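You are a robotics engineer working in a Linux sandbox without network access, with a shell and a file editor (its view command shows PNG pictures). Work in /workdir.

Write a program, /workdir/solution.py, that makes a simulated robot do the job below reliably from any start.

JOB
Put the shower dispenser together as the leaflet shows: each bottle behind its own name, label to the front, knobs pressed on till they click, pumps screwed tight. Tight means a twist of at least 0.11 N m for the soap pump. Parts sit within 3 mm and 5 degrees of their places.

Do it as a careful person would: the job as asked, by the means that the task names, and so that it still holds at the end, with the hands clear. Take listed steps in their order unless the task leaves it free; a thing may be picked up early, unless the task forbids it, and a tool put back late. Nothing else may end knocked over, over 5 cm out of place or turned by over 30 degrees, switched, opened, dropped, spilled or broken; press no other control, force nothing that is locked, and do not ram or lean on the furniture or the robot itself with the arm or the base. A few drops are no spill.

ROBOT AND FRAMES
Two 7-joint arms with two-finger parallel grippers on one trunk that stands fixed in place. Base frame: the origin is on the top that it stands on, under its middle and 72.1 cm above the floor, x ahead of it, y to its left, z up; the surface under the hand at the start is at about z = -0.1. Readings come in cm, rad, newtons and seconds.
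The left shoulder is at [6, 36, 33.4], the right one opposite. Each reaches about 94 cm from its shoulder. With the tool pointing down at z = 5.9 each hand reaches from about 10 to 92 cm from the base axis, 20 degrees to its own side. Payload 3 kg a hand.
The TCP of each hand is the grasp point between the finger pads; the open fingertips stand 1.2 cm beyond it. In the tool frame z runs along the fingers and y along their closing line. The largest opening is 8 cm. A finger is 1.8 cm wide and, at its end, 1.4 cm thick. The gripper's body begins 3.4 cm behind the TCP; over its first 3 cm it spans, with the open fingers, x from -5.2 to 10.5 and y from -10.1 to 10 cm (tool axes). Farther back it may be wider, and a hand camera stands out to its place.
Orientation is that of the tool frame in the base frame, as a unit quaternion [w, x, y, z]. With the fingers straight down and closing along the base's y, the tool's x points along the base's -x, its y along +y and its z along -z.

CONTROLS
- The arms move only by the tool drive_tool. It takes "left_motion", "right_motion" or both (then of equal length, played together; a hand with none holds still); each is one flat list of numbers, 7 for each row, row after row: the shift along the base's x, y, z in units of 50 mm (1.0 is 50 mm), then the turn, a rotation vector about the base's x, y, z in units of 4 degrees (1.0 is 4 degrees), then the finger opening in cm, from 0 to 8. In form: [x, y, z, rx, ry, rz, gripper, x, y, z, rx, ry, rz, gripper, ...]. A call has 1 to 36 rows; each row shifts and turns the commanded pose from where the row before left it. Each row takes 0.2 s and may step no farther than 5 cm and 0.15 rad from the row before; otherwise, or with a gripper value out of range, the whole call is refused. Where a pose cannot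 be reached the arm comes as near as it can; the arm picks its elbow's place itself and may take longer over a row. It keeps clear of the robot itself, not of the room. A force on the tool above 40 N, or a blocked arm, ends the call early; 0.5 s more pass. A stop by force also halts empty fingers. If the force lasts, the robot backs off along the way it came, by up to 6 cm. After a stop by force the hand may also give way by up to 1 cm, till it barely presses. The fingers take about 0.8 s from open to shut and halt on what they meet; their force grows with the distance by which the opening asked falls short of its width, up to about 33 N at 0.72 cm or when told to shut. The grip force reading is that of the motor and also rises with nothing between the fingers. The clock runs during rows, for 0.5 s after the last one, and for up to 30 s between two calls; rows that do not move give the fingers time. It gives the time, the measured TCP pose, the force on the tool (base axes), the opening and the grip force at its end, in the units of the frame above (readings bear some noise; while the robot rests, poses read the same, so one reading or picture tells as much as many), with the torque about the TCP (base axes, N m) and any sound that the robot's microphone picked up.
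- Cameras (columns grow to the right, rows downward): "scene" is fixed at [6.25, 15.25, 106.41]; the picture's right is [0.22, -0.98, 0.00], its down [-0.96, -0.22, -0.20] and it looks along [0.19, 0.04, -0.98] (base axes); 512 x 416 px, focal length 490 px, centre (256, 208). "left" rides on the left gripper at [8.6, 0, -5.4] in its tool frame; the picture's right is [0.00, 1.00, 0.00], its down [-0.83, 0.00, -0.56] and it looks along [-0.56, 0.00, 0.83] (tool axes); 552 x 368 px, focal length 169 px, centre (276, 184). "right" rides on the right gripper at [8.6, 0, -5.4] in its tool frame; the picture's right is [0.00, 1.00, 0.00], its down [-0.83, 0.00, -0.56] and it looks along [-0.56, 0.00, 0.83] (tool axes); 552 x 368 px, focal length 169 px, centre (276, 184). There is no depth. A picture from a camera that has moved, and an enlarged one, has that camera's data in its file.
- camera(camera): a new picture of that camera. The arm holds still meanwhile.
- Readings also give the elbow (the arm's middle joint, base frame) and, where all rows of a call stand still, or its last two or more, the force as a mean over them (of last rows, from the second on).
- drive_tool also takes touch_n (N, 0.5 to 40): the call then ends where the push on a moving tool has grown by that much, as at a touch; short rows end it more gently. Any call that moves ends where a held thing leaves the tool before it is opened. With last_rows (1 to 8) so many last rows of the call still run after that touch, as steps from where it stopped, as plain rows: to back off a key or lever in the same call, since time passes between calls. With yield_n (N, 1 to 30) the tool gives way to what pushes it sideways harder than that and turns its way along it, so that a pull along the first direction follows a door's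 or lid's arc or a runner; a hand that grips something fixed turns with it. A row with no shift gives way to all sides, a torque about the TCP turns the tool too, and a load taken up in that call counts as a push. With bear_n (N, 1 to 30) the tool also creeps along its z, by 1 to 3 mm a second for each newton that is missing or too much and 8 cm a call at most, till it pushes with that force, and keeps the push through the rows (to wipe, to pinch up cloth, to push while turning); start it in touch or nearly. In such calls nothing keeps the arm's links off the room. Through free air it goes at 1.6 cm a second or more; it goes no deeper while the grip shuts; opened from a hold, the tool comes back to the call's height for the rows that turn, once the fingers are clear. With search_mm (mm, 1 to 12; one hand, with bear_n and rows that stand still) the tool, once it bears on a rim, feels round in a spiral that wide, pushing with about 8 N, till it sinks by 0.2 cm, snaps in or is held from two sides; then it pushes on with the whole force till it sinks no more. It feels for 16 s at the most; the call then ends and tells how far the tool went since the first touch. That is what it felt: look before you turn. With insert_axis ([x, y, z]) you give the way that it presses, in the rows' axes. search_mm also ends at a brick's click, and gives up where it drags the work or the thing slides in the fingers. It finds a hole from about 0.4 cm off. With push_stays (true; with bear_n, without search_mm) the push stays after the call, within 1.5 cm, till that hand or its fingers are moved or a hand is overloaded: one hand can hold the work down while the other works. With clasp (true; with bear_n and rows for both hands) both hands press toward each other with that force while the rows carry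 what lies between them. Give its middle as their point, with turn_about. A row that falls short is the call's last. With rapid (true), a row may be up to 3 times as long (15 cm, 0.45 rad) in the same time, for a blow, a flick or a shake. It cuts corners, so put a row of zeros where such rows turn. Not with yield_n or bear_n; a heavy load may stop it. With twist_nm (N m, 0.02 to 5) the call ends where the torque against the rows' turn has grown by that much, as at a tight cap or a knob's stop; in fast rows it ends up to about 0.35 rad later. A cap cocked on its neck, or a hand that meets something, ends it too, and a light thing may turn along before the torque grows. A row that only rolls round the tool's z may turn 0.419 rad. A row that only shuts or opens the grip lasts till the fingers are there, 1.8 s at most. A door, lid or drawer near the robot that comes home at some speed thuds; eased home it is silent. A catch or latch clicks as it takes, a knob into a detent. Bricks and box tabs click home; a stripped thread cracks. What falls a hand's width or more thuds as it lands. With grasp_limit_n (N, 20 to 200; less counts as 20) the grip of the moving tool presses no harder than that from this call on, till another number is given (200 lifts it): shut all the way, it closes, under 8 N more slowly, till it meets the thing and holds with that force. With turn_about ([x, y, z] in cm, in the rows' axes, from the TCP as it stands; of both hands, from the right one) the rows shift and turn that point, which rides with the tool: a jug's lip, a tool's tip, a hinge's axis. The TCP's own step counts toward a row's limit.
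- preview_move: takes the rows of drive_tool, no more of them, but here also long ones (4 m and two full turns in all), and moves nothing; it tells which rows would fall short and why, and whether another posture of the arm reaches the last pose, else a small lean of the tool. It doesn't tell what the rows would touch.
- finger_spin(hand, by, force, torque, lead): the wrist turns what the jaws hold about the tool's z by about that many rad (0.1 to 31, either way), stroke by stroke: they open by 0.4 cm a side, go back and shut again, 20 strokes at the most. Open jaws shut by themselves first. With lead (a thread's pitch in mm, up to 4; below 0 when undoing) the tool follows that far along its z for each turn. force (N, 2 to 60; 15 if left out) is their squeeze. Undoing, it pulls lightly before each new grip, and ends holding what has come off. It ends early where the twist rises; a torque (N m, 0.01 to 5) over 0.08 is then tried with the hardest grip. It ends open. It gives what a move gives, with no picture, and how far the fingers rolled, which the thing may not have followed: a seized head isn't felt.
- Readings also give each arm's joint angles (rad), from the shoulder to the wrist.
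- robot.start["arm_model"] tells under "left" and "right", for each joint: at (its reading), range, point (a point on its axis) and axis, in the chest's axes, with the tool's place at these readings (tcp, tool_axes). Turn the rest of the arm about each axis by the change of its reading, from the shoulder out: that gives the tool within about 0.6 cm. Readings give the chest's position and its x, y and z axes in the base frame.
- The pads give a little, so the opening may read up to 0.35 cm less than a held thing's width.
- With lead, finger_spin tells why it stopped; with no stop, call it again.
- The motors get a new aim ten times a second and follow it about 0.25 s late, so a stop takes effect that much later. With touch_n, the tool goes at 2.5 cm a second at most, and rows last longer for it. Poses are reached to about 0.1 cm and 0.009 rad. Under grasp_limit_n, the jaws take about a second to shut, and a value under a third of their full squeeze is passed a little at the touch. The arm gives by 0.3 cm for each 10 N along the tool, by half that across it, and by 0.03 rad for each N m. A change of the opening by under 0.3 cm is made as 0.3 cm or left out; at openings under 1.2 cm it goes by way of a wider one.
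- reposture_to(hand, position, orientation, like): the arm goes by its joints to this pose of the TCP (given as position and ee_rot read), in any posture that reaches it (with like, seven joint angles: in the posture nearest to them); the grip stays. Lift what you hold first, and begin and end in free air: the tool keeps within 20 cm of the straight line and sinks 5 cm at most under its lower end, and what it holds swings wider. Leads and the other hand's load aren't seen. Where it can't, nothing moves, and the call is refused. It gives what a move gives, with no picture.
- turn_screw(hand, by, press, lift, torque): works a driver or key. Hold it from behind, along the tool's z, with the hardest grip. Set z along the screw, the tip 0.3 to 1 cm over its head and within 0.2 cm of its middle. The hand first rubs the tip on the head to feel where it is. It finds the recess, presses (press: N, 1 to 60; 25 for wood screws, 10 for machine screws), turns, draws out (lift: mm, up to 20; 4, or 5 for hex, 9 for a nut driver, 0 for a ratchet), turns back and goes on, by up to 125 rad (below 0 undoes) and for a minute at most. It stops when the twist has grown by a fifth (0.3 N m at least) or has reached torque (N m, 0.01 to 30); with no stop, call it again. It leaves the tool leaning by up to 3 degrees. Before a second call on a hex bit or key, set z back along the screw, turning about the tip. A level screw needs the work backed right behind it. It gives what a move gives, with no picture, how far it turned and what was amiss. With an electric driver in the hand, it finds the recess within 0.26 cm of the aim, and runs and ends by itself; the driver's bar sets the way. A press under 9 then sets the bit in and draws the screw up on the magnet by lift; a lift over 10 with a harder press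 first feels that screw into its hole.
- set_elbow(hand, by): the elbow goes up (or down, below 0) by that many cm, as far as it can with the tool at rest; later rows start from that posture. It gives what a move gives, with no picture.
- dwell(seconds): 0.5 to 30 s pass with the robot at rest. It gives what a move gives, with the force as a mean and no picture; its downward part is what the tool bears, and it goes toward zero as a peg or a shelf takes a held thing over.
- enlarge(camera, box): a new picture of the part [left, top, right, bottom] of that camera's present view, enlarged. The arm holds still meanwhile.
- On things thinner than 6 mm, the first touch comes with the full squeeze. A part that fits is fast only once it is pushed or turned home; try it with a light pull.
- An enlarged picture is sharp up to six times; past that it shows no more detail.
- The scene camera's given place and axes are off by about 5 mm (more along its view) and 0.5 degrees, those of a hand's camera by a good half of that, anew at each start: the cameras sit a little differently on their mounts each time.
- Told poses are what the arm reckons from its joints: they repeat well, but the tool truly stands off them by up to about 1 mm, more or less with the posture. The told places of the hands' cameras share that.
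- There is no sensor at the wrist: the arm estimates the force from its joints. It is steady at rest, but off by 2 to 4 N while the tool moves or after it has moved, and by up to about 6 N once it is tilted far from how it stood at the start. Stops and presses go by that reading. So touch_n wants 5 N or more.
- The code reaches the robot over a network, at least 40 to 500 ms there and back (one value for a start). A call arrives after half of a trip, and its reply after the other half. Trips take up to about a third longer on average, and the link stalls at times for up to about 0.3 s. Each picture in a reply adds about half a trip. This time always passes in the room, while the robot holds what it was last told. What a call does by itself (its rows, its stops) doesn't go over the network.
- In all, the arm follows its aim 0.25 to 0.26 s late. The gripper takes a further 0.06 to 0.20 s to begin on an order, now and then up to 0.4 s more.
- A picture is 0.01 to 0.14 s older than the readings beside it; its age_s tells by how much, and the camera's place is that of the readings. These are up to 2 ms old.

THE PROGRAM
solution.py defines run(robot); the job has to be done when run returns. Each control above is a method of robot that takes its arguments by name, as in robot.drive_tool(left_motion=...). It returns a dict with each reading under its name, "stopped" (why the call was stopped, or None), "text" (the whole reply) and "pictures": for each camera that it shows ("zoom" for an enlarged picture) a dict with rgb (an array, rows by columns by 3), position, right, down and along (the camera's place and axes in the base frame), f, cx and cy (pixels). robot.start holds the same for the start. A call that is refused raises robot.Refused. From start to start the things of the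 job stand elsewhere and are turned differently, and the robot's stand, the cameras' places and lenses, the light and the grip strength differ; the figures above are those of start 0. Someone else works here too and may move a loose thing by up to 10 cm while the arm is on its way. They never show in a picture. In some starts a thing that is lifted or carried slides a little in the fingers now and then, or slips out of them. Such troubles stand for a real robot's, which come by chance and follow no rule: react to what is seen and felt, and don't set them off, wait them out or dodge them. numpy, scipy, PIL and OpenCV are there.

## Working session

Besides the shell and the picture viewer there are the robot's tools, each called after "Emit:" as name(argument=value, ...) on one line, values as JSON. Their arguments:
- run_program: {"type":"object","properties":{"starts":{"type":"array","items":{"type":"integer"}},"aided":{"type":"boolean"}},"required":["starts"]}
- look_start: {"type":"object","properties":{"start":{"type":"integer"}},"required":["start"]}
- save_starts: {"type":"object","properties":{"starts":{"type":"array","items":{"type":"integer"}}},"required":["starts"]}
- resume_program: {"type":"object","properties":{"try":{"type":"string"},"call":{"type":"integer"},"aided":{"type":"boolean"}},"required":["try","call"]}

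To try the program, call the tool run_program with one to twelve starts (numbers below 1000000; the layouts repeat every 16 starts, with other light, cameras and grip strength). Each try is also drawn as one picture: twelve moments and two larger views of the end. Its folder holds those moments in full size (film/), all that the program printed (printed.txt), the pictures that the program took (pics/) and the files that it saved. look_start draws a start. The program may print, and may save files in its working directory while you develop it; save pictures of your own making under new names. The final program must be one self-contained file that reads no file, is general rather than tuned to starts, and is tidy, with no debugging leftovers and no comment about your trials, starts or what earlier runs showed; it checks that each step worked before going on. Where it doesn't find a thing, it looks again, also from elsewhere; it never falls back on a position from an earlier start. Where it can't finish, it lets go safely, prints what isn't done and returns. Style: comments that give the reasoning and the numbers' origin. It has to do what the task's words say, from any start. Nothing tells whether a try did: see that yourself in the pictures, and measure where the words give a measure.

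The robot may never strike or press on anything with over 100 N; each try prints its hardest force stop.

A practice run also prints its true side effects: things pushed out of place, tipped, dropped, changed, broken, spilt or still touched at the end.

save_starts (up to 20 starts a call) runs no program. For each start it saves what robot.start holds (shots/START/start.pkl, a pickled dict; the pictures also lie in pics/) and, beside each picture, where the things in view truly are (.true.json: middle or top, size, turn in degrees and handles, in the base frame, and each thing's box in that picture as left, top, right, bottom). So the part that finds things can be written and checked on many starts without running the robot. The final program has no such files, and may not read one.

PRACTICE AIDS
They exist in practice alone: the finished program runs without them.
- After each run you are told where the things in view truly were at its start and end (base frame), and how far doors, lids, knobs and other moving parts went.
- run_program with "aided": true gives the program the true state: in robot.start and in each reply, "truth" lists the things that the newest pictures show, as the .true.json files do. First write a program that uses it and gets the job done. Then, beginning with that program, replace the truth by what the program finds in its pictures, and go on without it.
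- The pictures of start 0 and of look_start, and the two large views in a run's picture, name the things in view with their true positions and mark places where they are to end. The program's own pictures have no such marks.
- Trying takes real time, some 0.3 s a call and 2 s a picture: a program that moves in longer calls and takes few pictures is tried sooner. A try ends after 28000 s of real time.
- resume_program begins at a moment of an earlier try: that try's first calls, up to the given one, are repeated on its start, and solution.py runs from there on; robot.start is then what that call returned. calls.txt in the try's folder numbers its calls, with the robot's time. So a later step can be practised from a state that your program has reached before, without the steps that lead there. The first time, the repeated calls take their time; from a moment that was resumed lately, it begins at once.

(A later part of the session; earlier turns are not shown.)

```bash
cd /workdir; grep -h REFUSED runs/0[23]*/trace.txt | sed 's/.*REFUSED//; s/{.*//' | sort | uniq -c | sort -rn | cut -c1-420; grep -h REFUSED runs/03[1-8]*/trace.txt | sed 's/REFUSED.*{/{/' | cut -c1-230 | head -40; grep -h reposture_to runs/0[23]*/trace.txt | grep -v REFUSED | sed 's/.* w [0-9.]* [0-9.]*//' | sed 's/[0-9]\+/N/g' | sort | uniq -c | sort -rn | cut -c1-250 | head -20
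```

```text
    158  it found no way there; nothing moved 
    357 reposture_to [-1.906, -0.012, 0.846, 2.737, -1.546, -0.473, 1.534] {'hand': 'right', 'position': [45.54, -30.28, 18.13], 'like': [0.14, -0.17, 0.0, 2.72, -0.0, 0.6, 1.65]}
    300 reposture_to [1.241, 0.456, -2.094, 2.639, -2.452, -0.48, -0.963] {'hand': 'right', 'position': [44.19, -62.38, 31.25], 'like': [0.5, -0.57, -1.0, 2.45, -0.76, 1.0, -2.45]}
    300 reposture_to [1.241, 0.456, -2.094, 2.639, -2.452, -0.48, -0.963] {'hand': 'right', 'position': [46.79, -63.55, 19.62], 'like': [0.87, -0.06, -1.55, 2.55, -1.6, 0.26, -1.71]}
    57 reposture_to [-1.648, -0.503, 0.773, 2.761, -2.506, -0.525, -0.154] {'hand': 'right', 'position': [26.74, -69.24, 22.77], 'like': [-1.65, -0.45, 0.77, 2.76, 0.0, 0.65, 1.52]}
    57 reposture_to [-1.648, -0.503, 0.773, 2.761, -2.506, -0.525, -0.154] {'hand': 'right', 'position': [36.8, -68.71, 26.74], 'like': [-1.65, -0.48, 0.77, 2.76, -1.25, 0.06, 0.68]}
    58 reposture_to [-1.618, -0.473, 0.749, 2.754, -1.915, -0.213, 0.298] {'hand': 'right', 'position': [36.8, -68.71, 26.74], 'like': [-1.65, -0.48, 0.77, 2.76, -1.25, 0.06, 0.68]}
    69 reposture_to [-0.215, -0.49, -0.026, 2.848, 2.525, -0.265, -1.655] {'hand': 'right', 'position': [46.98, -11.4, 24.8], 'like': [0.22, -0.19, 0.33, 2.59, 0.1, 0.49, -0.2]}
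    69 reposture_to [-0.215, -0.49, -0.026, 2.848, 2.525, -0.265, -1.655] {'hand': 'right', 'position': [52.27, -35.58, 29.51], 'like': [0.0, -0.34, 0.15, 2.72, 1.31, 0.11, -0.93]}
    70 reposture_to [-1.665, -0.059, 0.892, 2.543, 2.026, -0.389, -1.883] {'hand': 'right', 'position': [33.86, -51.8, 25.66], 'like': [-0.28, -0.67, -0.15, 2.91, -0.45, 0.89, -0.89]}
    70 reposture_to [-1.665, -0.059, 0.892, 2.543, 2.026, -0.389, -1.883] {'hand': 'right', 'position': [42.1, -65.56, 29.57], 'like': [-0.97, -0.36, 0.37, 2.73, 0.79, 0.25, -1.39]}
    421 reposture_to [-2.009, -0.11, 0.766, 2.761, -2.281, -0.456, 0.595] {'hand': 'right', 'position': [46.03, -53.81, 21.22], 'like': [-0.28, -0.17, -0.12, 2.63, -0.2, 0.61, -0.13]}
    421 reposture_to [-2.009, -0.11, 0.766, 2.761, -2.281, -0.456, 0.595] {'hand': 'right', 'position': [41.48, -65.21, 21.32], 'like': [-1.15, -0.14, 0.32, 2.69, -1.24, 0.07, 0.23]}
    465 reposture_to [-0.396, -0.569, -0.445, 2.92, 2.168, -0.197, -3.339] {'hand': 'right', 'position': [34.65, -36.68, 21.3], 'like': [-0.22, -0.57, 0.19, 2.92, 0.19, 0.94, -2.97]}
    465 reposture_to [-0.396, -0.569, -0.445, 2.92, 2.168, -0.197, -3.339] {'hand': 'right', 'position': [41.77, -51.93, 27.54], 'like': [-0.31, -0.57, -0.13, 2.92, 1.18, 0.37, -3.16]}
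    111 reposture_to [-0.34, 0.346, 1.597, 2.114, -0.091, 1.581, -2.751] {'hand': 'right', 'position': [-3.06, -19.09, 57.54], 'like': [0.47, -1.17, 0.33, 2.14, 0.59, 2.47, -2.55]}
    111 reposture_to [-0.34, 0.346, 1.597, 2.114, -0.091, 1.581, -2.751] {'hand': 'right', 'position': [16.76, -5.27, 39.46], 'like': [0.06, -0.41, 0.96, 2.13, 0.25, 2.03, -2.65]}
    291 reposture_to [1.566, 0.347, -0.56, 2.068, 0.22, 0.799, 1.927] {'hand': 'left', 'position': [29.9, 2.24, 29.17], 'like': [0.29, -0.52, 0.42, 2.94, 2.06, 1.09, -2.06]}
    311 reposture_to [-1.693, -0.393, -0.049, 2.459, -0.023, 1.073, 0.019] {'hand': 'right', 'position': [13.63, -39.11, 43.55], 'like': [-0.42, -1.63, 0.05, 2.75, -0.01, 2.0, 0.46]}
    312 reposture_to [-1.042, -1.007, -0.009, 2.601, -0.024, 1.536, 0.251] {'hand': 'right', 'position': [13.63, -39.11, 43.55], 'like': [-0.42, -1.63, 0.05, 2.75, -0.01, 2.0, 0.46]}
    313 reposture_to [-0.719, -1.318, 0.012, 2.674, -0.024, 1.766, 0.365] {'hand': 'right', 'position': [13.63, -39.11, 43.55], 'like': [-0.42, -1.63, 0.05, 2.75, -0.01, 2.0, 0.46]}
    57 reposture_to [-1.203, -0.328, 0.148, 2.939, -2.192, -0.428, -0.037] {'hand': 'right', 'position': [41.14, -44.52, 22.78], 'like': [0.1, -0.42, -0.33, 2.77, -0.27, 0.81, 0.82]}
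    57 reposture_to [-1.203, -0.328, 0.148, 2.939, -2.192, -0.428, -0.037] {'hand': 'right', 'position': [41.66, -56.59, 24.22], 'like': [-0.55, -0.37, -0.09, 2.86, -1.23, 0.19, 0.39]}
    302 reposture_to [-2.257, 0.445, 1.506, 2.246, 2.105, -0.468, -3.564] {'hand': 'right', 'position': [47.21, -33.82, 19.73], 'like': [-0.34, -0.2, 0.39, 2.68, 0.32, 0.64, -1.85]}
    302 reposture_to [-2.257, 0.445, 1.506, 2.246, 2.105, -0.468, -3.564] {'hand': 'right', 'position': [54.19, -59.66, 20.74], 'like': [-1.3, 0.12, 0.95, 2.46, 1.21, 0.09, -2.7]}
    582 reposture_to [0.871, 0.974, 0.353, 1.051, 0.531, 1.292, 1.391] {'hand': 'left', 'position': [41.39, -37.52, 38.27], 'like': [1.27, 0.72, -0.18, 1.0, -0.09, 1.07, 0.54]}
    55 reposture_to [-0.044, -0.482, 0.148, 2.857, 2.665, -0.396, -1.382] {'hand': 'right', 'position': [43.29, -19.46, 22.79], 'like': [0.5, -0.28, 0.14, 2.79, 1.74, 0.01, -1.61]}
    244 reposture_to [-0.466, 0.668, 1.932, 2.555, -1.089, 1.114, -3.611] {'hand': 'right', 'position': [24.83, -4.83, 23.11], 'like': [-0.47, 0.2, 1.93, 2.56, -1.0, 1.56, -0.53]}
    246 reposture_to [-0.426, 0.229, 1.895, 2.553, -1.021, 1.574, -0.518] {'hand': 'right', 'position': [30.34, -46.15, 39.44], 'like': [0.11, -0.35, 0.01, 2.45, -0.63, 2.09, -0.53]}
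    246 reposture_to [-0.426, 0.229, 1.895, 2.553, -1.021, 1.574, -0.518] {'hand': 'right', 'position': [37.29, -27.73, 29.35], 'like': [-0.16, -0.06, 0.95, 2.5, -0.82, 1.83, -0.52]}
    111 reposture_to [1.114, -0.084, 0.265, 2.103, 0.286, 1.719, 0.531] {'hand': 'right', 'position': [24.55, -7.32, 33.64], 'like': [0.82, -0.33, -0.03, 2.4, 0.34, 1.59, 0.58]}
    112 reposture_to [0.955, -0.206, 0.126, 2.25, 0.316, 1.655, 0.553] {'hand': 'right', 'position': [24.55, -7.32, 33.64], 'like': [0.82, -0.33, -0.03, 2.4, 0.34, 1.59, 0.58]}
    113 reposture_to [0.878, -0.265, 0.056, 2.32, 0.332, 1.623, 0.571] {'hand': 'right', 'position': [24.55, -7.32, 33.64], 'like': [0.82, -0.33, -0.03, 2.4, 0.34, 1.59, 0.58]}
    113 reposture_to [0.878, -0.265, 0.056, 2.32, 0.332, 1.623, 0.571] {'hand': 'right', 'position': [23.04, -5.51, 33.88], 'like': [0.85, -0.3, 0.01, 2.36, 0.34, 1.6, 0.58]}
    200 reposture_to [0.895, -0.304, 0.063, 2.836, 0.093, 1.712, 0.698] {'hand': 'left', 'position': [-0.05, 15.63, 25.02], 'like': [1.67, -0.84, -0.08, 2.99, 0.26, 1.32, 0.69]}
    201 reposture_to [1.244, -0.567, 0.031, 2.908, 0.19, 1.524, 0.679] {'hand': 'left', 'position': [-0.05, 15.63, 25.02], 'like': [1.67, -0.84, -0.08, 2.99, 0.26, 1.32, 0.69]}
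    202 reposture_to [1.419, -0.702, 0.016, 2.944, 0.248, 1.433, 0.665] {'hand': 'left', 'position': [-0.05, 15.63, 25.02], 'like': [1.67, -0.84, -0.08, 2.99, 0.26, 1.32, 0.69]}
    203 reposture_to [1.508, -0.771, 0.005, 2.965, 0.278, 1.386, 0.656] {'hand': 'left', 'position': [-0.05, 15.63, 25.02], 'like': [1.67, -0.84, -0.08, 2.99, 0.26, 1.32, 0.69]}
    58 reposture_to [-0.536, -0.358, -0.658, 2.817, -2.599, -0.452, 0.005] {'hand': 'right', 'position': [47.32, -49.15, 21.98], 'like': [0.2, -0.28, -0.58, 2.75, -1.17, 0.39, 1.33]}
    302 reposture_to [0.693, -0.199, 0.061, 2.651, 2.527, -0.492, -2.782] {'hand': 'right', 'position': [36.96, -10.54, 20.38], 'like': [0.68, -0.2, -0.03, 2.65, 0.17, 0.76, -2.15]}
    302 reposture_to [0.693, -0.199, 0.061, 2.651, 2.527, -0.492, -2.782] {'hand': 'right', 'position': [45.96, -9.83, 25.72], 'like': [0.69, -0.2, 0.02, 2.65, 1.35, 0.13, -2.47]}
   5338  
     49  hardest press of base, trunk or arm so far: N N
     39  stops so far: N, the hardest at N N
     28  head pan, tilt: [-N.N, N.N]
      6  stopped (right hand): the force on the tool passed its limit at N N (the readings are from after the stop); the commanded pose is now the measured one
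      1  the right wrist leant on something, up to N N | hardest press of base, trunk or arm so far: N N | stopped (right hand): the arm was blocked; the commanded pose is now the measured one
      1  the right wrist leant on something, up to N N | hardest press of base, trunk or arm so far: N N | stopped (right hand): the arm was blocked (hand on something outside); the commanded pose is now the measured one
      1  the right wrist leant on something, up to N N | hardest press of base, trunk or arm so far: N N
      1  heard: thud | hardest press of base, trunk or arm so far: N N | stopped (right hand): the held thing left the tool; the commanded pose is now the measured one
```

```bash
cd /workdir && wc -l src/*.py && cat src/60_body.py
```

```text
   154 src/10_basics.py
    72 src/20_parts.py
   160 src/30_edges.py
    95 src/40_arm.py
   116 src/45_room.py
   249 src/50_find.py
   221 src/55_kit.py
   403 src/60_body.py
   112 src/62_route.py
   192 src/70_eyes.py
   376 src/75_survey.py
   289 src/78_handle.py
   216 src/79_fit.py
   131 src/80_job.py
  2786 total
# ---------------------------------------------------------------------------
# Moving
# ---------------------------------------------------------------------------

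class Trouble(Exception):
    """A step did not work out. The job then looks again and repeats it."""


class NoWay(Trouble):
    """A move cannot be made; nothing has been touched."""


def other_than(hand):
    return HANDS[hand == "left"]


def between(one, other, share):
    twist = turn_vector(other[:3, :3] @ one[:3, :3].T)
    return frame(one[:3, 3] + share * (other[:3, 3] - one[:3, 3]), turn(share * twist) @ one[:3, :3])


def load_balls(shape, grip):
    """Balls over a held part's surface, in the tool frame."""
    points = np.unique(np.round(shape.points / 1.5), axis=0, return_index=True)[1]
    return np.c_[apply(grip, shape.points[points]), np.full(len(points), 0.3)]


class Body:
    """The robot, with its latest readings. It knows the room and keeps the arms clear of it."""

    WALL_GAP = 2.5          # the walls are known to about 1.5 cm
    TRAVEL_GAP = 2.5        # between a travelling hand, or its load, and other things
    ARM_GAP = 9.0           # between the two arms: reposture_to wants about 8 cm ...
    NEAR_GAP = 4.5          # ... and drive_tool about 4
    BUMP = 12.0             # N: twice what the force estimate may be off by in a tilting move

    def __init__(self, robot, room):
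        self.robot, self.room = robot, room
        self.readings = dict(robot.start)
        self.arms = {hand: Arm(robot.start, hand) for hand in HANDS}
        self.asked = {hand: 8.0 for hand in HANDS}      # the opening that each hand was last told
        self.load = {hand: None for hand in HANDS}      # (thing, its pose in the tool frame)
        self.trail = {hand: [] for hand in HANDS}       # tool poses that lead back to travelling height
        self.fixed = [(STAND, np.eye(4)), (BOOM, BOOM_POSE)] \
            + [(FOOT, shift(*arm.shoulder[:2])) for arm in self.arms.values()]
        self.fixed_blocks = Blocks(self.fixed)
        self.feet = {hand: Blocks([foot]) for hand, foot in zip(HANDS, self.fixed[2:])}
        self.random = np.random.default_rng(0)
        self.still = True
        self.heard = ""

    def call(self, control, **arguments):
        try:
            reply = getattr(self.robot, control)(**arguments)
        except self.robot.Refused as refusal:
            raise NoWay(f"{control} was refused: {refusal}") from None
        self.readings.update(reply)
        self.still = control == "dwell"
        self.heard += "".join(line for line in reply["text"].splitlines() if line.startswith("heard"))
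        for hand, load in self.load.items():
            if load:
                part, grip = load
                part.pose = self.tool(hand) @ grip
                if self.opening(hand) < 0.5 * part.width_at(inverse(grip)) or "left the tool" in (reply["stopped"] or ""):
                    self.load[hand] = None
                    part.lose()
                    raise Trouble(f"the {part.name} slipped out of the fingers")
        return reply

    def settle(self):
        """The arm creeps on by about half a millimetre after a move."""
        if not self.still:
            self.call("dwell", seconds=0.5)

    def joints(self, hand):
        return np.array(self.readings[f"{hand}_joint angles"], float)

    def opening(self, hand):
        return self.readings[f"{hand}_gripper_width"]

    def force(self, hand):
        return np.array(self.readings[f"{hand}_ft_force"], float)

    def tool(self, hand):
        axes = Rotation.from_quat(np.roll(self.readings[f"{hand}_ee_rot"], -1)).as_matrix()
        return frame(self.readings[f"{hand}_position"], axes)

    def balls(self, hand, joints=None):
        """Arm and hand together, for each posture."""
        joints = self.joints(hand) if joints is None else joints
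        arm = self.arms[hand]
        parts = arm.balls(joints), carried(arm.tool_pose(joints), HAND_HULL)
        return np.hstack([part[0] for part in parts]), np.hstack([part[1] for part in parts])

    # -- clearance ----------------------------------------------------------

    def tool_gaps(self, poses, balls, blocks, floor=0.0):
        """Gaps from balls that ride on the tool to the table, to the things on it and to the robot's fixed parts."""
        centres, radii = carried(poses, balls)
        above = (centres[..., 2] - radii).min(1) - self.room.level - floor
        return np.array([above, blocks.gap(centres, radii), self.fixed_blocks.gap(centres, radii)])

    def tool_gap(self, poses, balls, blocks, floor=0.0):
        return self.tool_gaps(poses, balls, blocks, floor).min(0)

    def travel_slack(self, poses, balls, blocks):
        return self.tool_gap(poses, balls, blocks, self.room.cruise) - self.TRAVEL_GAP

    def arm_slack(self, hand, joints, blocks, travelling):
        return self.arm_slacks(hand, joints, blocks, travelling).min(0)

    def arm_slacks(self, hand, joints, blocks, travelling):
        """How much more room than needed the arm has from walls, things and the robot's own parts."""
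        arm = self.arms[hand]
        centres, radii = self.balls(hand, joints)
        links = np.r_[arm.ball_links, np.full(len(HAND_HULL), 7)]

        def of(first, last):
            chosen = (links >= first) & (links <= last)
            return centres[:, chosen], radii[chosen]

        outer = of(2, 6)
        body = carried(arm.tool_pose(joints), HAND_BALLS)
        foot = self.feet[other_than(hand)]
        shoulder = self.arms[other_than(hand)].shoulder[None, None], np.array([10.0])
        return np.array([self.room.wall_gap(*of(2, 7)) - self.WALL_GAP,
                         (outer[0][..., 2] - outer[1]).min(1) - travelling * self.room.cruise - 2,
                         blocks.gap(*of(2, 5)) - 1.5, blocks.gap(*of(6, 6)) - 0.3,
                         self.fixed_blocks.gap(*outer) - 1.5, self.fixed_blocks.gap(*body) - 2.3,
                         foot.gap(*outer, 13.0) - (self.ARM_GAP if travelling else self.NEAR_GAP),
                         ball_gap(of(2, 7), shoulder) - travelling * self.ARM_GAP,
                         foot.gap(*body, 8.0) - (self.NEAR_GAP if travelling else 3.0),
                         ball_gap(of(0, 1), of(5, 6)) - 1, ball_gap(of(0, 3), body) - 1.5])

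    def travel_balls(self, hand):
        balls = [HAND_BALLS, finger_balls(self.opening(hand))]
        if self.load[hand]:
            balls.append(load_balls(self.load[hand][0].shape, self.load[hand][1]))
        return np.vstack(balls)

    def surroundings(self, *but):
        return self.room.blocks([*but, *(load[0] for load in self.load.values() if load)])

    # -- choosing postures ----------------------------------------------------

    def strain(self, hand, joints, slack):
        return self.arms[hand].awkwardness(joints) + 0.25 * np.maximum(3 - slack, 0) ** 2

    def follow(self, hand, lines, blocks, travelling=True):
        """The best postures along each line of tool poses: (costs, joints). No way costs infinity."""
        arm, lines = self.arms[hand], np.array(lines)
        costs, chosen = np.full(len(lines), np.inf), np.zeros(lines.shape[:2] + (7,))
        if not len(lines):
            return costs, chosen
        if len(lines) > 100:    # in lots, to spare memory
            lots = [self.follow(hand, lines[k:k + 100], blocks, travelling) for k in range(0, len(lines), 100)]
            return tuple(np.concatenate(column) for column in zip(*lots))
        seeds = [np.vstack([self.joints(hand), arm.seeds(line[0], 0 if travelling else 10, self.random)])
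                 for line in lines]
        owner = np.repeat(np.arange(len(lines)), len(seeds[0]))
        path, cost = np.vstack(seeds)[:, None], np.zeros(len(owner))
        for k in range(lines.shape[1]):
            joints, good = arm.solve(lines[owner, k], path[:, -1])
            if k:
                good &= np.abs(joints - path[:, -1])[:, :6].max(1) < 0.7
            if not good.any():
                return costs, chosen
            slack = np.full(len(good), -1.0)
            slack[good] = self.arm_slack(hand, joints[good], blocks, travelling)
            cost = np.maximum(cost, self.strain(hand, joints, slack))
            good = slack > 0
            path, cost, owner = np.hstack([path, joints[:, None]])[good], cost[good], owner[good]
            if not good.any():
                return costs, chosen
        cost += 0.1 * np.abs(path[:, -1] - self.joints(hand)).max(1)
        for k in np.argsort(-cost):
            costs[owner[k]], chosen[owner[k]] = cost[k], path[k, 1:]
        return costs, chosen

    def dips(self, hand, goals, heights, openings, blocks):
        """Like follow, for going straight up from each tool pose among the things."""
        costs, chosen = np.full(len(goals), np.inf), np.zeros((len(goals), 2, 7))
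        poses = np.repeat(goals[:, None], 2 + int(max(heights) / 2), 1)
        poses[..., 2, 3] += np.linspace(0, heights, poses.shape[1]).T

        def gaps(lines, balls):
            return self.tool_gap(lines.reshape(-1, 4, 4), balls, blocks).reshape(len(lines), -1).min(1)

        body, fingers = gaps(poses, HAND_BALLS), np.zeros(len(goals))
        for opening in set(openings):
            fingers[openings == opening] = gaps(poses[openings == opening], finger_balls(opening))
        free = (body > 0.5) & (fingers > 0)
        costs[free], chosen[free] = self.follow(hand, poses[free][:, [0, -1]], blocks, False)
        return costs + np.maximum(1.8 - body, 0), chosen

    def way_out(self, hand, joints, pairs):
        """Postures, joined by straight tool moves, from one among the things to one fit for travel; or None.

        pairs: balls that ride on the tool, each lot with the blocks that it has to keep off."""
        arm, ways, count = self.arms[hand], [(0.0, [joints])], 150
        both, blocks = np.vstack([balls for balls, _ in pairs]), pairs[0][1]

        def gaps(poses):
            return np.min([self.tool_gap(poses, *pair) for pair in pairs], 0)

        least_gap = min(0.8, gaps(arm.tool_pose(joints))[0] - 0.1)
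        least_slack = min(0.0, self.arm_slack(hand, joints, blocks, False)[0] - 0.1)
        # Straight up if that is roomy; else random legs, each round going on from the best ends so far.
        for tries in (4, count, count, count):
            parents = self.random.integers(len(ways), size=tries)
            now, cost = np.array([ways[k][1][-1] for k in parents]), np.array([ways[k][0] for k in parents])
            starts = arm.tool_pose(now)
            wild = self.random.uniform(0, 1, (tries, 1)) * (np.arange(tries)[:, None] > 3)
            moves, twists = wild * self.random.normal(0, 8, (tries, 3)), wild * self.random.normal(0, 0.3, (tries, 3))
            centres, radii = carried(starts, both)
            short = self.room.level + self.room.cruise + self.TRAVEL_GAP - (centres[..., 2] - radii).min(1)
            stretch = 1 + wild[:, 0] * np.where(np.arange(tries) % 3 == 2, -1, 0.25)
            moves[:, 2] = (np.maximum(short, 0) + 2.5) * stretch
            moves[:4, 2] += (0, 2, 4, 6)
            cost += 0.03 * np.linalg.norm(moves, axis=1) + 0.5 * np.linalg.norm(twists, axis=1)
            alive = np.arange(tries)
            for share in np.linspace(0.1, 1, 10):
                poses = starts[alive]
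                poses[:, :3, :3] = Rotation.from_rotvec(share * twists[alive]).as_matrix() @ poses[:, :3, :3]
                poses[:, :3, 3] += share * moves[alive]
                moved, good = arm.solve(poses, now[alive], rounds=12)
                slack, gap = self.arm_slack(hand, moved, blocks, False), gaps(poses)
                good &= (np.abs(moved - now[alive]).max(1) < 0.3) & (slack > least_slack) & (gap > least_gap)
                now[alive] = moved
                cost[alive] += 0.1 * (self.strain(hand, moved, slack) + 2 * np.maximum(2 - gap, 0))
                alive = alive[good]
                if not len(alive):
                    break
            else:
                slack = np.minimum(self.arm_slack(hand, now[alive], blocks, True),
                                   self.travel_slack(arm.tool_pose(now[alive]), both, blocks))
                if slack.max() > 0:
                    k = min(alive[slack > 0], key=lambda k: cost[k] + 0.5 * arm.awkwardness(now[k]))
                    return ways[parents[k]][1] + [now[k]]
                best = alive[np.argsort(cost[alive] - 0.3 * slack)[:8]]
                ways = ways[:1] + [(cost[k], ways[parents[k]][1] + [now[k]]) for k in best]
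        return None

    def free_steps(self, hand, poses, blocks, balls):
        """How many of these tool poses, which lead on from the present one, the arm can pass through."""
        arm, joints = self.arms[hand], [self.joints(hand)]
        for pose in poses:
            reached, good = arm.solve(pose, joints[-1:])
            if not good[0]:
                break
            joints.append(reached[0])
        joints = np.array(joints)
        slacks = np.array([self.arm_slack(hand, joints, blocks, False),
                           self.tool_gap(arm.tool_pose(joints), balls, blocks) - 0.8,
                           ball_gap(self.balls(hand, joints), self.balls(other_than(hand))) - self.NEAR_GAP])
        return int(np.cumprod(np.all(slacks >= np.minimum(slacks[:, :1] - 0.1, 0), 0)).sum()) - 1

    def is_free(self, hand, goal):
        """Whether the tool, with its load, can go straight from here to a pose close by."""
        poses = [between(self.tool(hand), goal, k / 6) for k in range(1, 7)]
        return self.free_steps(hand, poses, self.surroundings(), self.travel_balls(hand)) == len(poses)

    def can_glide(self, hand, poses):
        """Ask the robot itself whether it can go through these poses, since its own limits are what counts."""
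        rows = []
        for here, there in zip([self.tool(hand), *poses], poses):
            leg = np.r_[(there[:3, 3] - here[:3, 3]) / 5, np.degrees(turn_vector(there[:3, :3] @ here[:3, :3].T)) / 4]
            rows += [*(leg / 4).tolist(), self.asked[hand]] * 4
        text = self.robot.preview_move(**{f"{hand}_motion": rows})["text"]
        if "fall short" in text: print('   preview', text[:260]) #DEV
        return "fall short" not in text

    # -- moves ----------------------------------------------------------------

    def swing(self, hand, route, splits=3):
        """Go along a route. False if the arm took another posture on the way, for which the rest wasn't planned."""
        for joints in route:
            pose = self.arms[hand].tool_pose(joints)[0]
            try:
                self.call("reposture_to", hand=hand, position=pose[:3, 3].tolist(), like=joints.tolist(),
                          orientation=np.roll(Rotation.from_matrix(pose[:3, :3]).as_quat(), 1).tolist())
            except NoWay:
                # A long swing that the robot refuses with a load often goes in shorter ones.
                if not splits:
                    raise
                if not self.swing(hand, [(self.joints(hand) + joints) / 2, joints], splits - 1):
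                    return False
            if self.readings["stopped"]:
                raise Trouble(self.readings["stopped"])
            if np.abs(self.joints(hand) - joints).max() > 0.3: print('   POSTURE', joints, self.joints(hand)) #DEV
            if np.abs(self.joints(hand) - joints).max() > 0.3 and joints is not route[-1]:
                return False
        return True

    def make_way(self, hand, passing, working, thorough):
        """Take the other arm away if it is near postures that this one will travel through or work in."""
        idle = other_than(hand)
        centres, radii = self.balls(hand, np.array([*passing, *working]))
        margins = np.array([self.ARM_GAP] * len(passing) + [self.NEAR_GAP] * len(working))
        swept = centres.reshape(1, -1, 3), (margins[:, None] + radii).ravel()
        now = ball_gap(self.balls(idle), swept)[0]
        if now > 2:
            return
        foot = shift(*self.arms[idle].shoulder[:2])
        spots = [[foot @ spin(z=bearing) @ shift(out, 0, high) @ pointing_down(0)]
                 for bearing in rad(np.arange(-100, 101, 20)) for out in (32, 42, 52) for high in (34, 48)]
        costs, joints = self.follow(idle, spots, self.surroundings())
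        gaps, beside = np.array([[ball_gap(self.balls(idle, posture), other)[0] for other in (swept, self.balls(hand))]
                                 for posture in joints[:, 0]]).T
        costs = np.where((gaps > now + 0.5) & (beside > self.ARM_GAP),
                         costs - 0.3 * np.minimum(gaps, 16) - 2 * np.minimum(gaps, 2), np.inf)
        for rank, k in enumerate(np.argsort(costs)[:6]):
            route = np.isfinite(costs[k]) and Router(self, idle, joints[k, 0]).route(thorough and rank > 3)
            with contextlib.suppress(NoWay):
                if route and self.swing(idle, route):
                    return

    def travel(self, hand, goal, then=(), thorough=False):
        """Go through free air to a posture. then: postures that will follow, which need room too."""
        for either in HANDS:
            self.rise(either)
        for _ in range(3):
            route = Router(self, hand, goal, alone=True).route(thorough)
            if route:
                legs = zip([self.joints(hand)] + route, route)
                self.make_way(hand, [joints for leg in legs for joints in np.linspace(*leg, 10)], then, thorough)
                route = Router(self, hand, goal).route(thorough, route[:-1])
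            if not route:
                break
            if self.swing(hand, route):
                return
        raise NoWay(f"no clear way for the {hand} arm")

    def descend(self, hand, poses):
        """Go in among the things, slowly enough to stop at a touch, and remember the way back."""
        for pose in poses:
            self.trail[hand].append(self.tool(hand))
            self.glide(hand, pose, touch_n=self.BUMP)
        self.trail[hand].append(self.tool(hand))

    def rise(self, hand):
        """Go back the way the hand came, and on until hand and load are fit for travel."""
        trail, self.trail[hand] = self.trail[hand], []
        if trail and trail[-1][2, 3] > self.tool(hand)[2, 3] + 0.2:
            # No part weighs near 12 N, so a load that pulls back that hard is caught on something.
            if self.step(hand, UP * (trail[-1][2, 3] - self.tool(hand)[2, 3]), touch_n=self.BUMP)["stopped"] \
                    and self.load[hand]:
                raise Trouble(f"the {self.release(hand).name} is stuck")
        for pose in trail[::-1]:
            if apart(pose, self.tool(hand)) > 0.5 or angle_between(pose, self.tool(hand)) > 0.05:
                if not self.gets_to(hand, pose):
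                    break
        for _ in range(4):
            balls, blocks = self.travel_balls(hand), self.surroundings()
            if self.travel_slack(self.tool(hand)[None], balls, blocks)[0] >= -0.5:
                return
            way = self.way_out(hand, self.joints(hand), [(balls, blocks)])
            poses = self.arms[hand].tool_pose(way[1:]) if way else [shift(z=3.0) @ self.tool(hand)]
            all(self.gets_to(hand, pose, touch_n=self.BUMP) for pose in poses)

    def gets_to(self, hand, goal, **options):
        """A straight move that may fail."""
        stopped = self.step_to(hand, goal, **options)["stopped"]
        return not stopped and apart(self.tool(hand), goal) < 1.0 and angle_between(self.tool(hand), goal) < 0.1

    def step(self, hand, move=(0, 0, 0), twist=(0, 0, 0), speed=12.0, rate=0.6, wait=0, **options):
        """Shift (cm) and turn (rad) the tool evenly, at speed cm/s or rate rad/s; then wait some rows."""
        count = int(np.ceil(max(np.linalg.norm(move) / speed, np.linalg.norm(twist) / rate, 0.1) / 0.2))
        count = min(count, 36 - wait)
        row = [*np.divide(move, 5 * count), *np.degrees(twist) / (4 * count), self.asked[hand]]
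        rows = row * count + [0, 0, 0, 0, 0, 0, self.asked[hand]] * wait
        return self.call("drive_tool", **{f"{hand}_motion": [float(v) for v in rows]}, **options)

    def step_to(self, hand, goal, **options):
        here = self.tool(hand)
        return self.step(hand, goal[:3, 3] - here[:3, 3], turn_vector(goal[:3, :3] @ here[:3, :3].T), **options)

    def glide(self, hand, goal, **options):
        """A straight move that should meet nothing."""
        reply = self.step_to(hand, goal, **options)
        if reply["stopped"]:
            raise Trouble(reply["stopped"])
        if apart(self.tool(hand), goal) > 1.0:
            raise Trouble(f"the {hand} hand fell short of its goal")

    def glide_exactly(self, hand, goal, within=0.04):
        """One move ends up to a millimetre off; small further ones take up the rest."""
        for _ in range(3):
            self.glide(hand, goal, speed=4.0, wait=2)
            if apart(self.tool(hand), goal) < within and angle_between(self.tool(hand), goal) < within / 8:
                break

    def set_opening(self, hand, width, **options):
        self.asked[hand] = float(np.clip(width, 0, 8))
        return self.step(hand, **options)

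    def release(self, hand, spare=1.0):
        """Let go of the load, and return it."""
        (part, grip), self.load[hand] = self.load[hand], None
        self.set_opening(hand, max(part.span_at(inverse(grip)), self.opening(hand)) + spare, wait=3)
        return part
```

```bash
cd /workdir && cat src/62_route.py
```

```text
class Router:
    """Finds postures from an arm's present one to a goal, such that even joint moves between them are clear."""

    def __init__(self, body, hand, goal, alone=False):
        self.body, self.hand, self.arm, self.random = body, hand, body.arms[hand], body.random
        self.blocks, self.balls = body.surroundings(), body.travel_balls(hand)
        self.other = None if alone else body.balls(other_than(hand))
        self.lean = 20      # degrees; a load is kept as upright as the arm allows, lest it shift
        self.nodes = np.array([body.joints(hand), goal])
        self.ends = self.arm.tool_pose(self.nodes)
        self.cramped = self.slacks(self.nodes)[:, None] - 0.4
        self.known = {}

    def slacks(self, joints):
        body, poses = self.body, self.arm.tool_pose(joints)
        rows = [*body.tool_gaps(poses, self.balls, self.blocks, body.room.cruise) - body.TRAVEL_GAP,
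                *body.arm_slacks(self.hand, joints, self.blocks, True)]
        if self.other:
            rows += [ball_gap(body.balls(self.hand, joints), self.other) - body.ARM_GAP,
                     ball_gap(carried(poses, self.balls[len(HAND_BALLS):]), self.other) - body.NEAR_GAP]
        if body.load[self.hand]:
            upright = poses[:, 2, :3] @ body.load[self.hand][1][:3, 2]
            rows.append((self.lean - np.degrees(np.arccos(np.clip(upright, -1, 1)))) / 10)
        return np.array(rows)

    def allows(self, joints):
        """Each kind of gap may be as tight as it is at an end; those to table and things only near that end."""
        away = np.linalg.norm(self.arm.tool_pose(joints)[:, None, :3, 3] - self.ends[:, :3, 3], axis=2)
        least = self.cramped + 0.25 * away * (np.arange(len(self.cramped)) < 2)[:, None, None]
        return np.all(self.slacks(joints) >= np.minimum(least.min(2), 0), 0)

    def is_clear(self, one, other):
        steps = np.linspace(one, other, 3 + int(np.abs(other - one).max() / 0.04))
        tips = self.arm.tool_pose(steps)[:, :3, 3]
        # reposture_to itself allows the tool 20 cm off the straight line and 5 cm under its ends.
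        straight = np.linalg.norm(tips - np.linspace(tips[0], tips[-1], len(tips)), axis=1).max() < 15
        return straight and tips[:, 2].min() > min(tips[[0, -1], 2]) - 3 and self.allows(steps).all()

    def through(self, more):
        """The shortest route through the postures so far and these, or None. Legs are checked as they are needed."""
        self.nodes = nodes = np.vstack([self.nodes, *more])
        lengths = 1 + np.linalg.norm(nodes[:, None] - nodes, axis=2) + 0.2 * self.arm.awkwardness(nodes)
        for _ in range(150):
            for (i, j), good in self.known.items():
                if not good:
                    lengths[i, j] = lengths[j, i] = np.inf
            before = dijkstra(lengths, indices=1, return_predecessors=True)[1]
            if before[0] < 0:
                break
            order = [0]
            while order[-1] != 1:
                order.append(before[order[-1]])
            legs = [tuple(sorted(leg)) for leg in zip(order, order[1:])]
            self.known.update({leg: self.is_clear(*nodes[list(leg)]) for leg in legs if leg not in self.known})
            if all(self.known[leg] for leg in legs):
                return list(nodes[order[1:]])
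        return None

    def detours(self, spread):
        """Roomy postures with the tool up to about spread cm beside and above the straight way."""
        arm, random, (start, goal) = self.arm, self.random, self.nodes[:2]
        shares = np.r_[0, 0, 1, 1, random.uniform(0, 1, 40)]
        poses = [shift(*random.normal(0, spread, 2) * (0 < share < 1), random.uniform(2, 10 + spread))
                 @ between(*self.ends, share) for share in shares]
        seeds = start + shares[:, None] * (goal - start)
        for pose, seeded in zip(poses, arm.tool_pose(seeds)):
            # Turn about the vertical the way the joints do, which need not be the short way.
            gap = seeded[:2, :3] @ pose[:2, :3].T
            pose[:3, :3] = turn(UP * np.arctan2(gap[1, 0] - gap[0, 1], np.trace(gap))) @ pose[:3, :3]
        seeds = np.clip(seeds + random.normal(0, spread / 50, seeds.shape), arm.low + 0.1, arm.high - 0.1)
        # Out of a tight corner it helps to move some joints before the others.
        mixed = np.where(random.uniform(size=(spread - 4, 7)) < 0.5, start, goal)
        swung = [np.r_[one[0], other[1:]] for one, other in ((start, goal), (goal, start)) if spread == 12]
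        joints = np.vstack([arm.solve(np.array(poses), seeds, spare=0.1)[0], seeds[:spread - 4], mixed, *swung])
        return joints[np.all(self.slacks(joints) > 0.3, 0)]

    def explore(self):
        """Grow a tree of short legs from each end until the two meet. Returns the postures that join the ends."""
        arm, random, weights = self.arm, self.random, np.array([1, 1, 0.7, 0.7, 0.4, 0.4, 0.15])
        nodes, parents, trees = self.nodes[:2], [-1, -1], np.array([0, 1])
        for tree in (0, 1) * 25:
            own, others = np.flatnonzero(trees == tree), np.flatnonzero(trees != tree)
            gaps = np.linalg.norm((nodes[others, None] - nodes[own]) * weights, axis=2).min(1)
            sought = others[np.argsort(gaps * random.uniform(1, 2, len(gaps)))[:8]]
            astray = nodes[random.choice(len(nodes), 24)] + random.normal(0, 0.9, (24, 7))
            aims = np.vstack([nodes[sought], np.clip(astray, arm.low + 0.15, arm.high - 0.15)])
            near = own[np.linalg.norm((aims[:, None] - nodes[own]) * weights, axis=2).argmin(1)]
            shares = np.minimum(0.8 / np.abs((aims - nodes[near]) * weights).max(1, keepdims=True), 1)
            steps = np.linspace(nodes[near], nodes[near] + shares * (aims - nodes[near]), 17, axis=1)[:, 1:]
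            free = np.cumprod(self.allows(steps.reshape(-1, 7)).reshape(len(aims), -1), 1).sum(1)
            for k, aim in enumerate(sought):
                if shares[k] == 1 and free[k] == 16:
                    chain = [near[k], aim]
                    for node in chain:
                        chain += [parents[node]] * (parents[node] > 1)
                    return nodes[chain]
            grown = np.flatnonzero(free > 4)
            nodes = np.vstack([nodes, steps[grown, np.where(free[grown] == 16, 15, free[grown] - 3)]])
            parents, trees = [*parents, *near[grown].tolist()], np.r_[trees, [tree] * len(grown)]
        return []

    def route(self, thorough=False, hints=()):
        """The route, or None. A thorough search also finds winding ones, such as round the camera's boom."""
        route = self.through(hints)
        for spread, self.lean in ((4, 20), (12, 20), (20, 40), (30, 60), (30, 90)):
            route = route or self.through(self.detours(spread))
        if thorough and not route:
            self.nodes, self.known = self.nodes[:2], {}
            route = self.through(hints) or self.through(self.explore()) or self.through(self.explore())
        return route
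```

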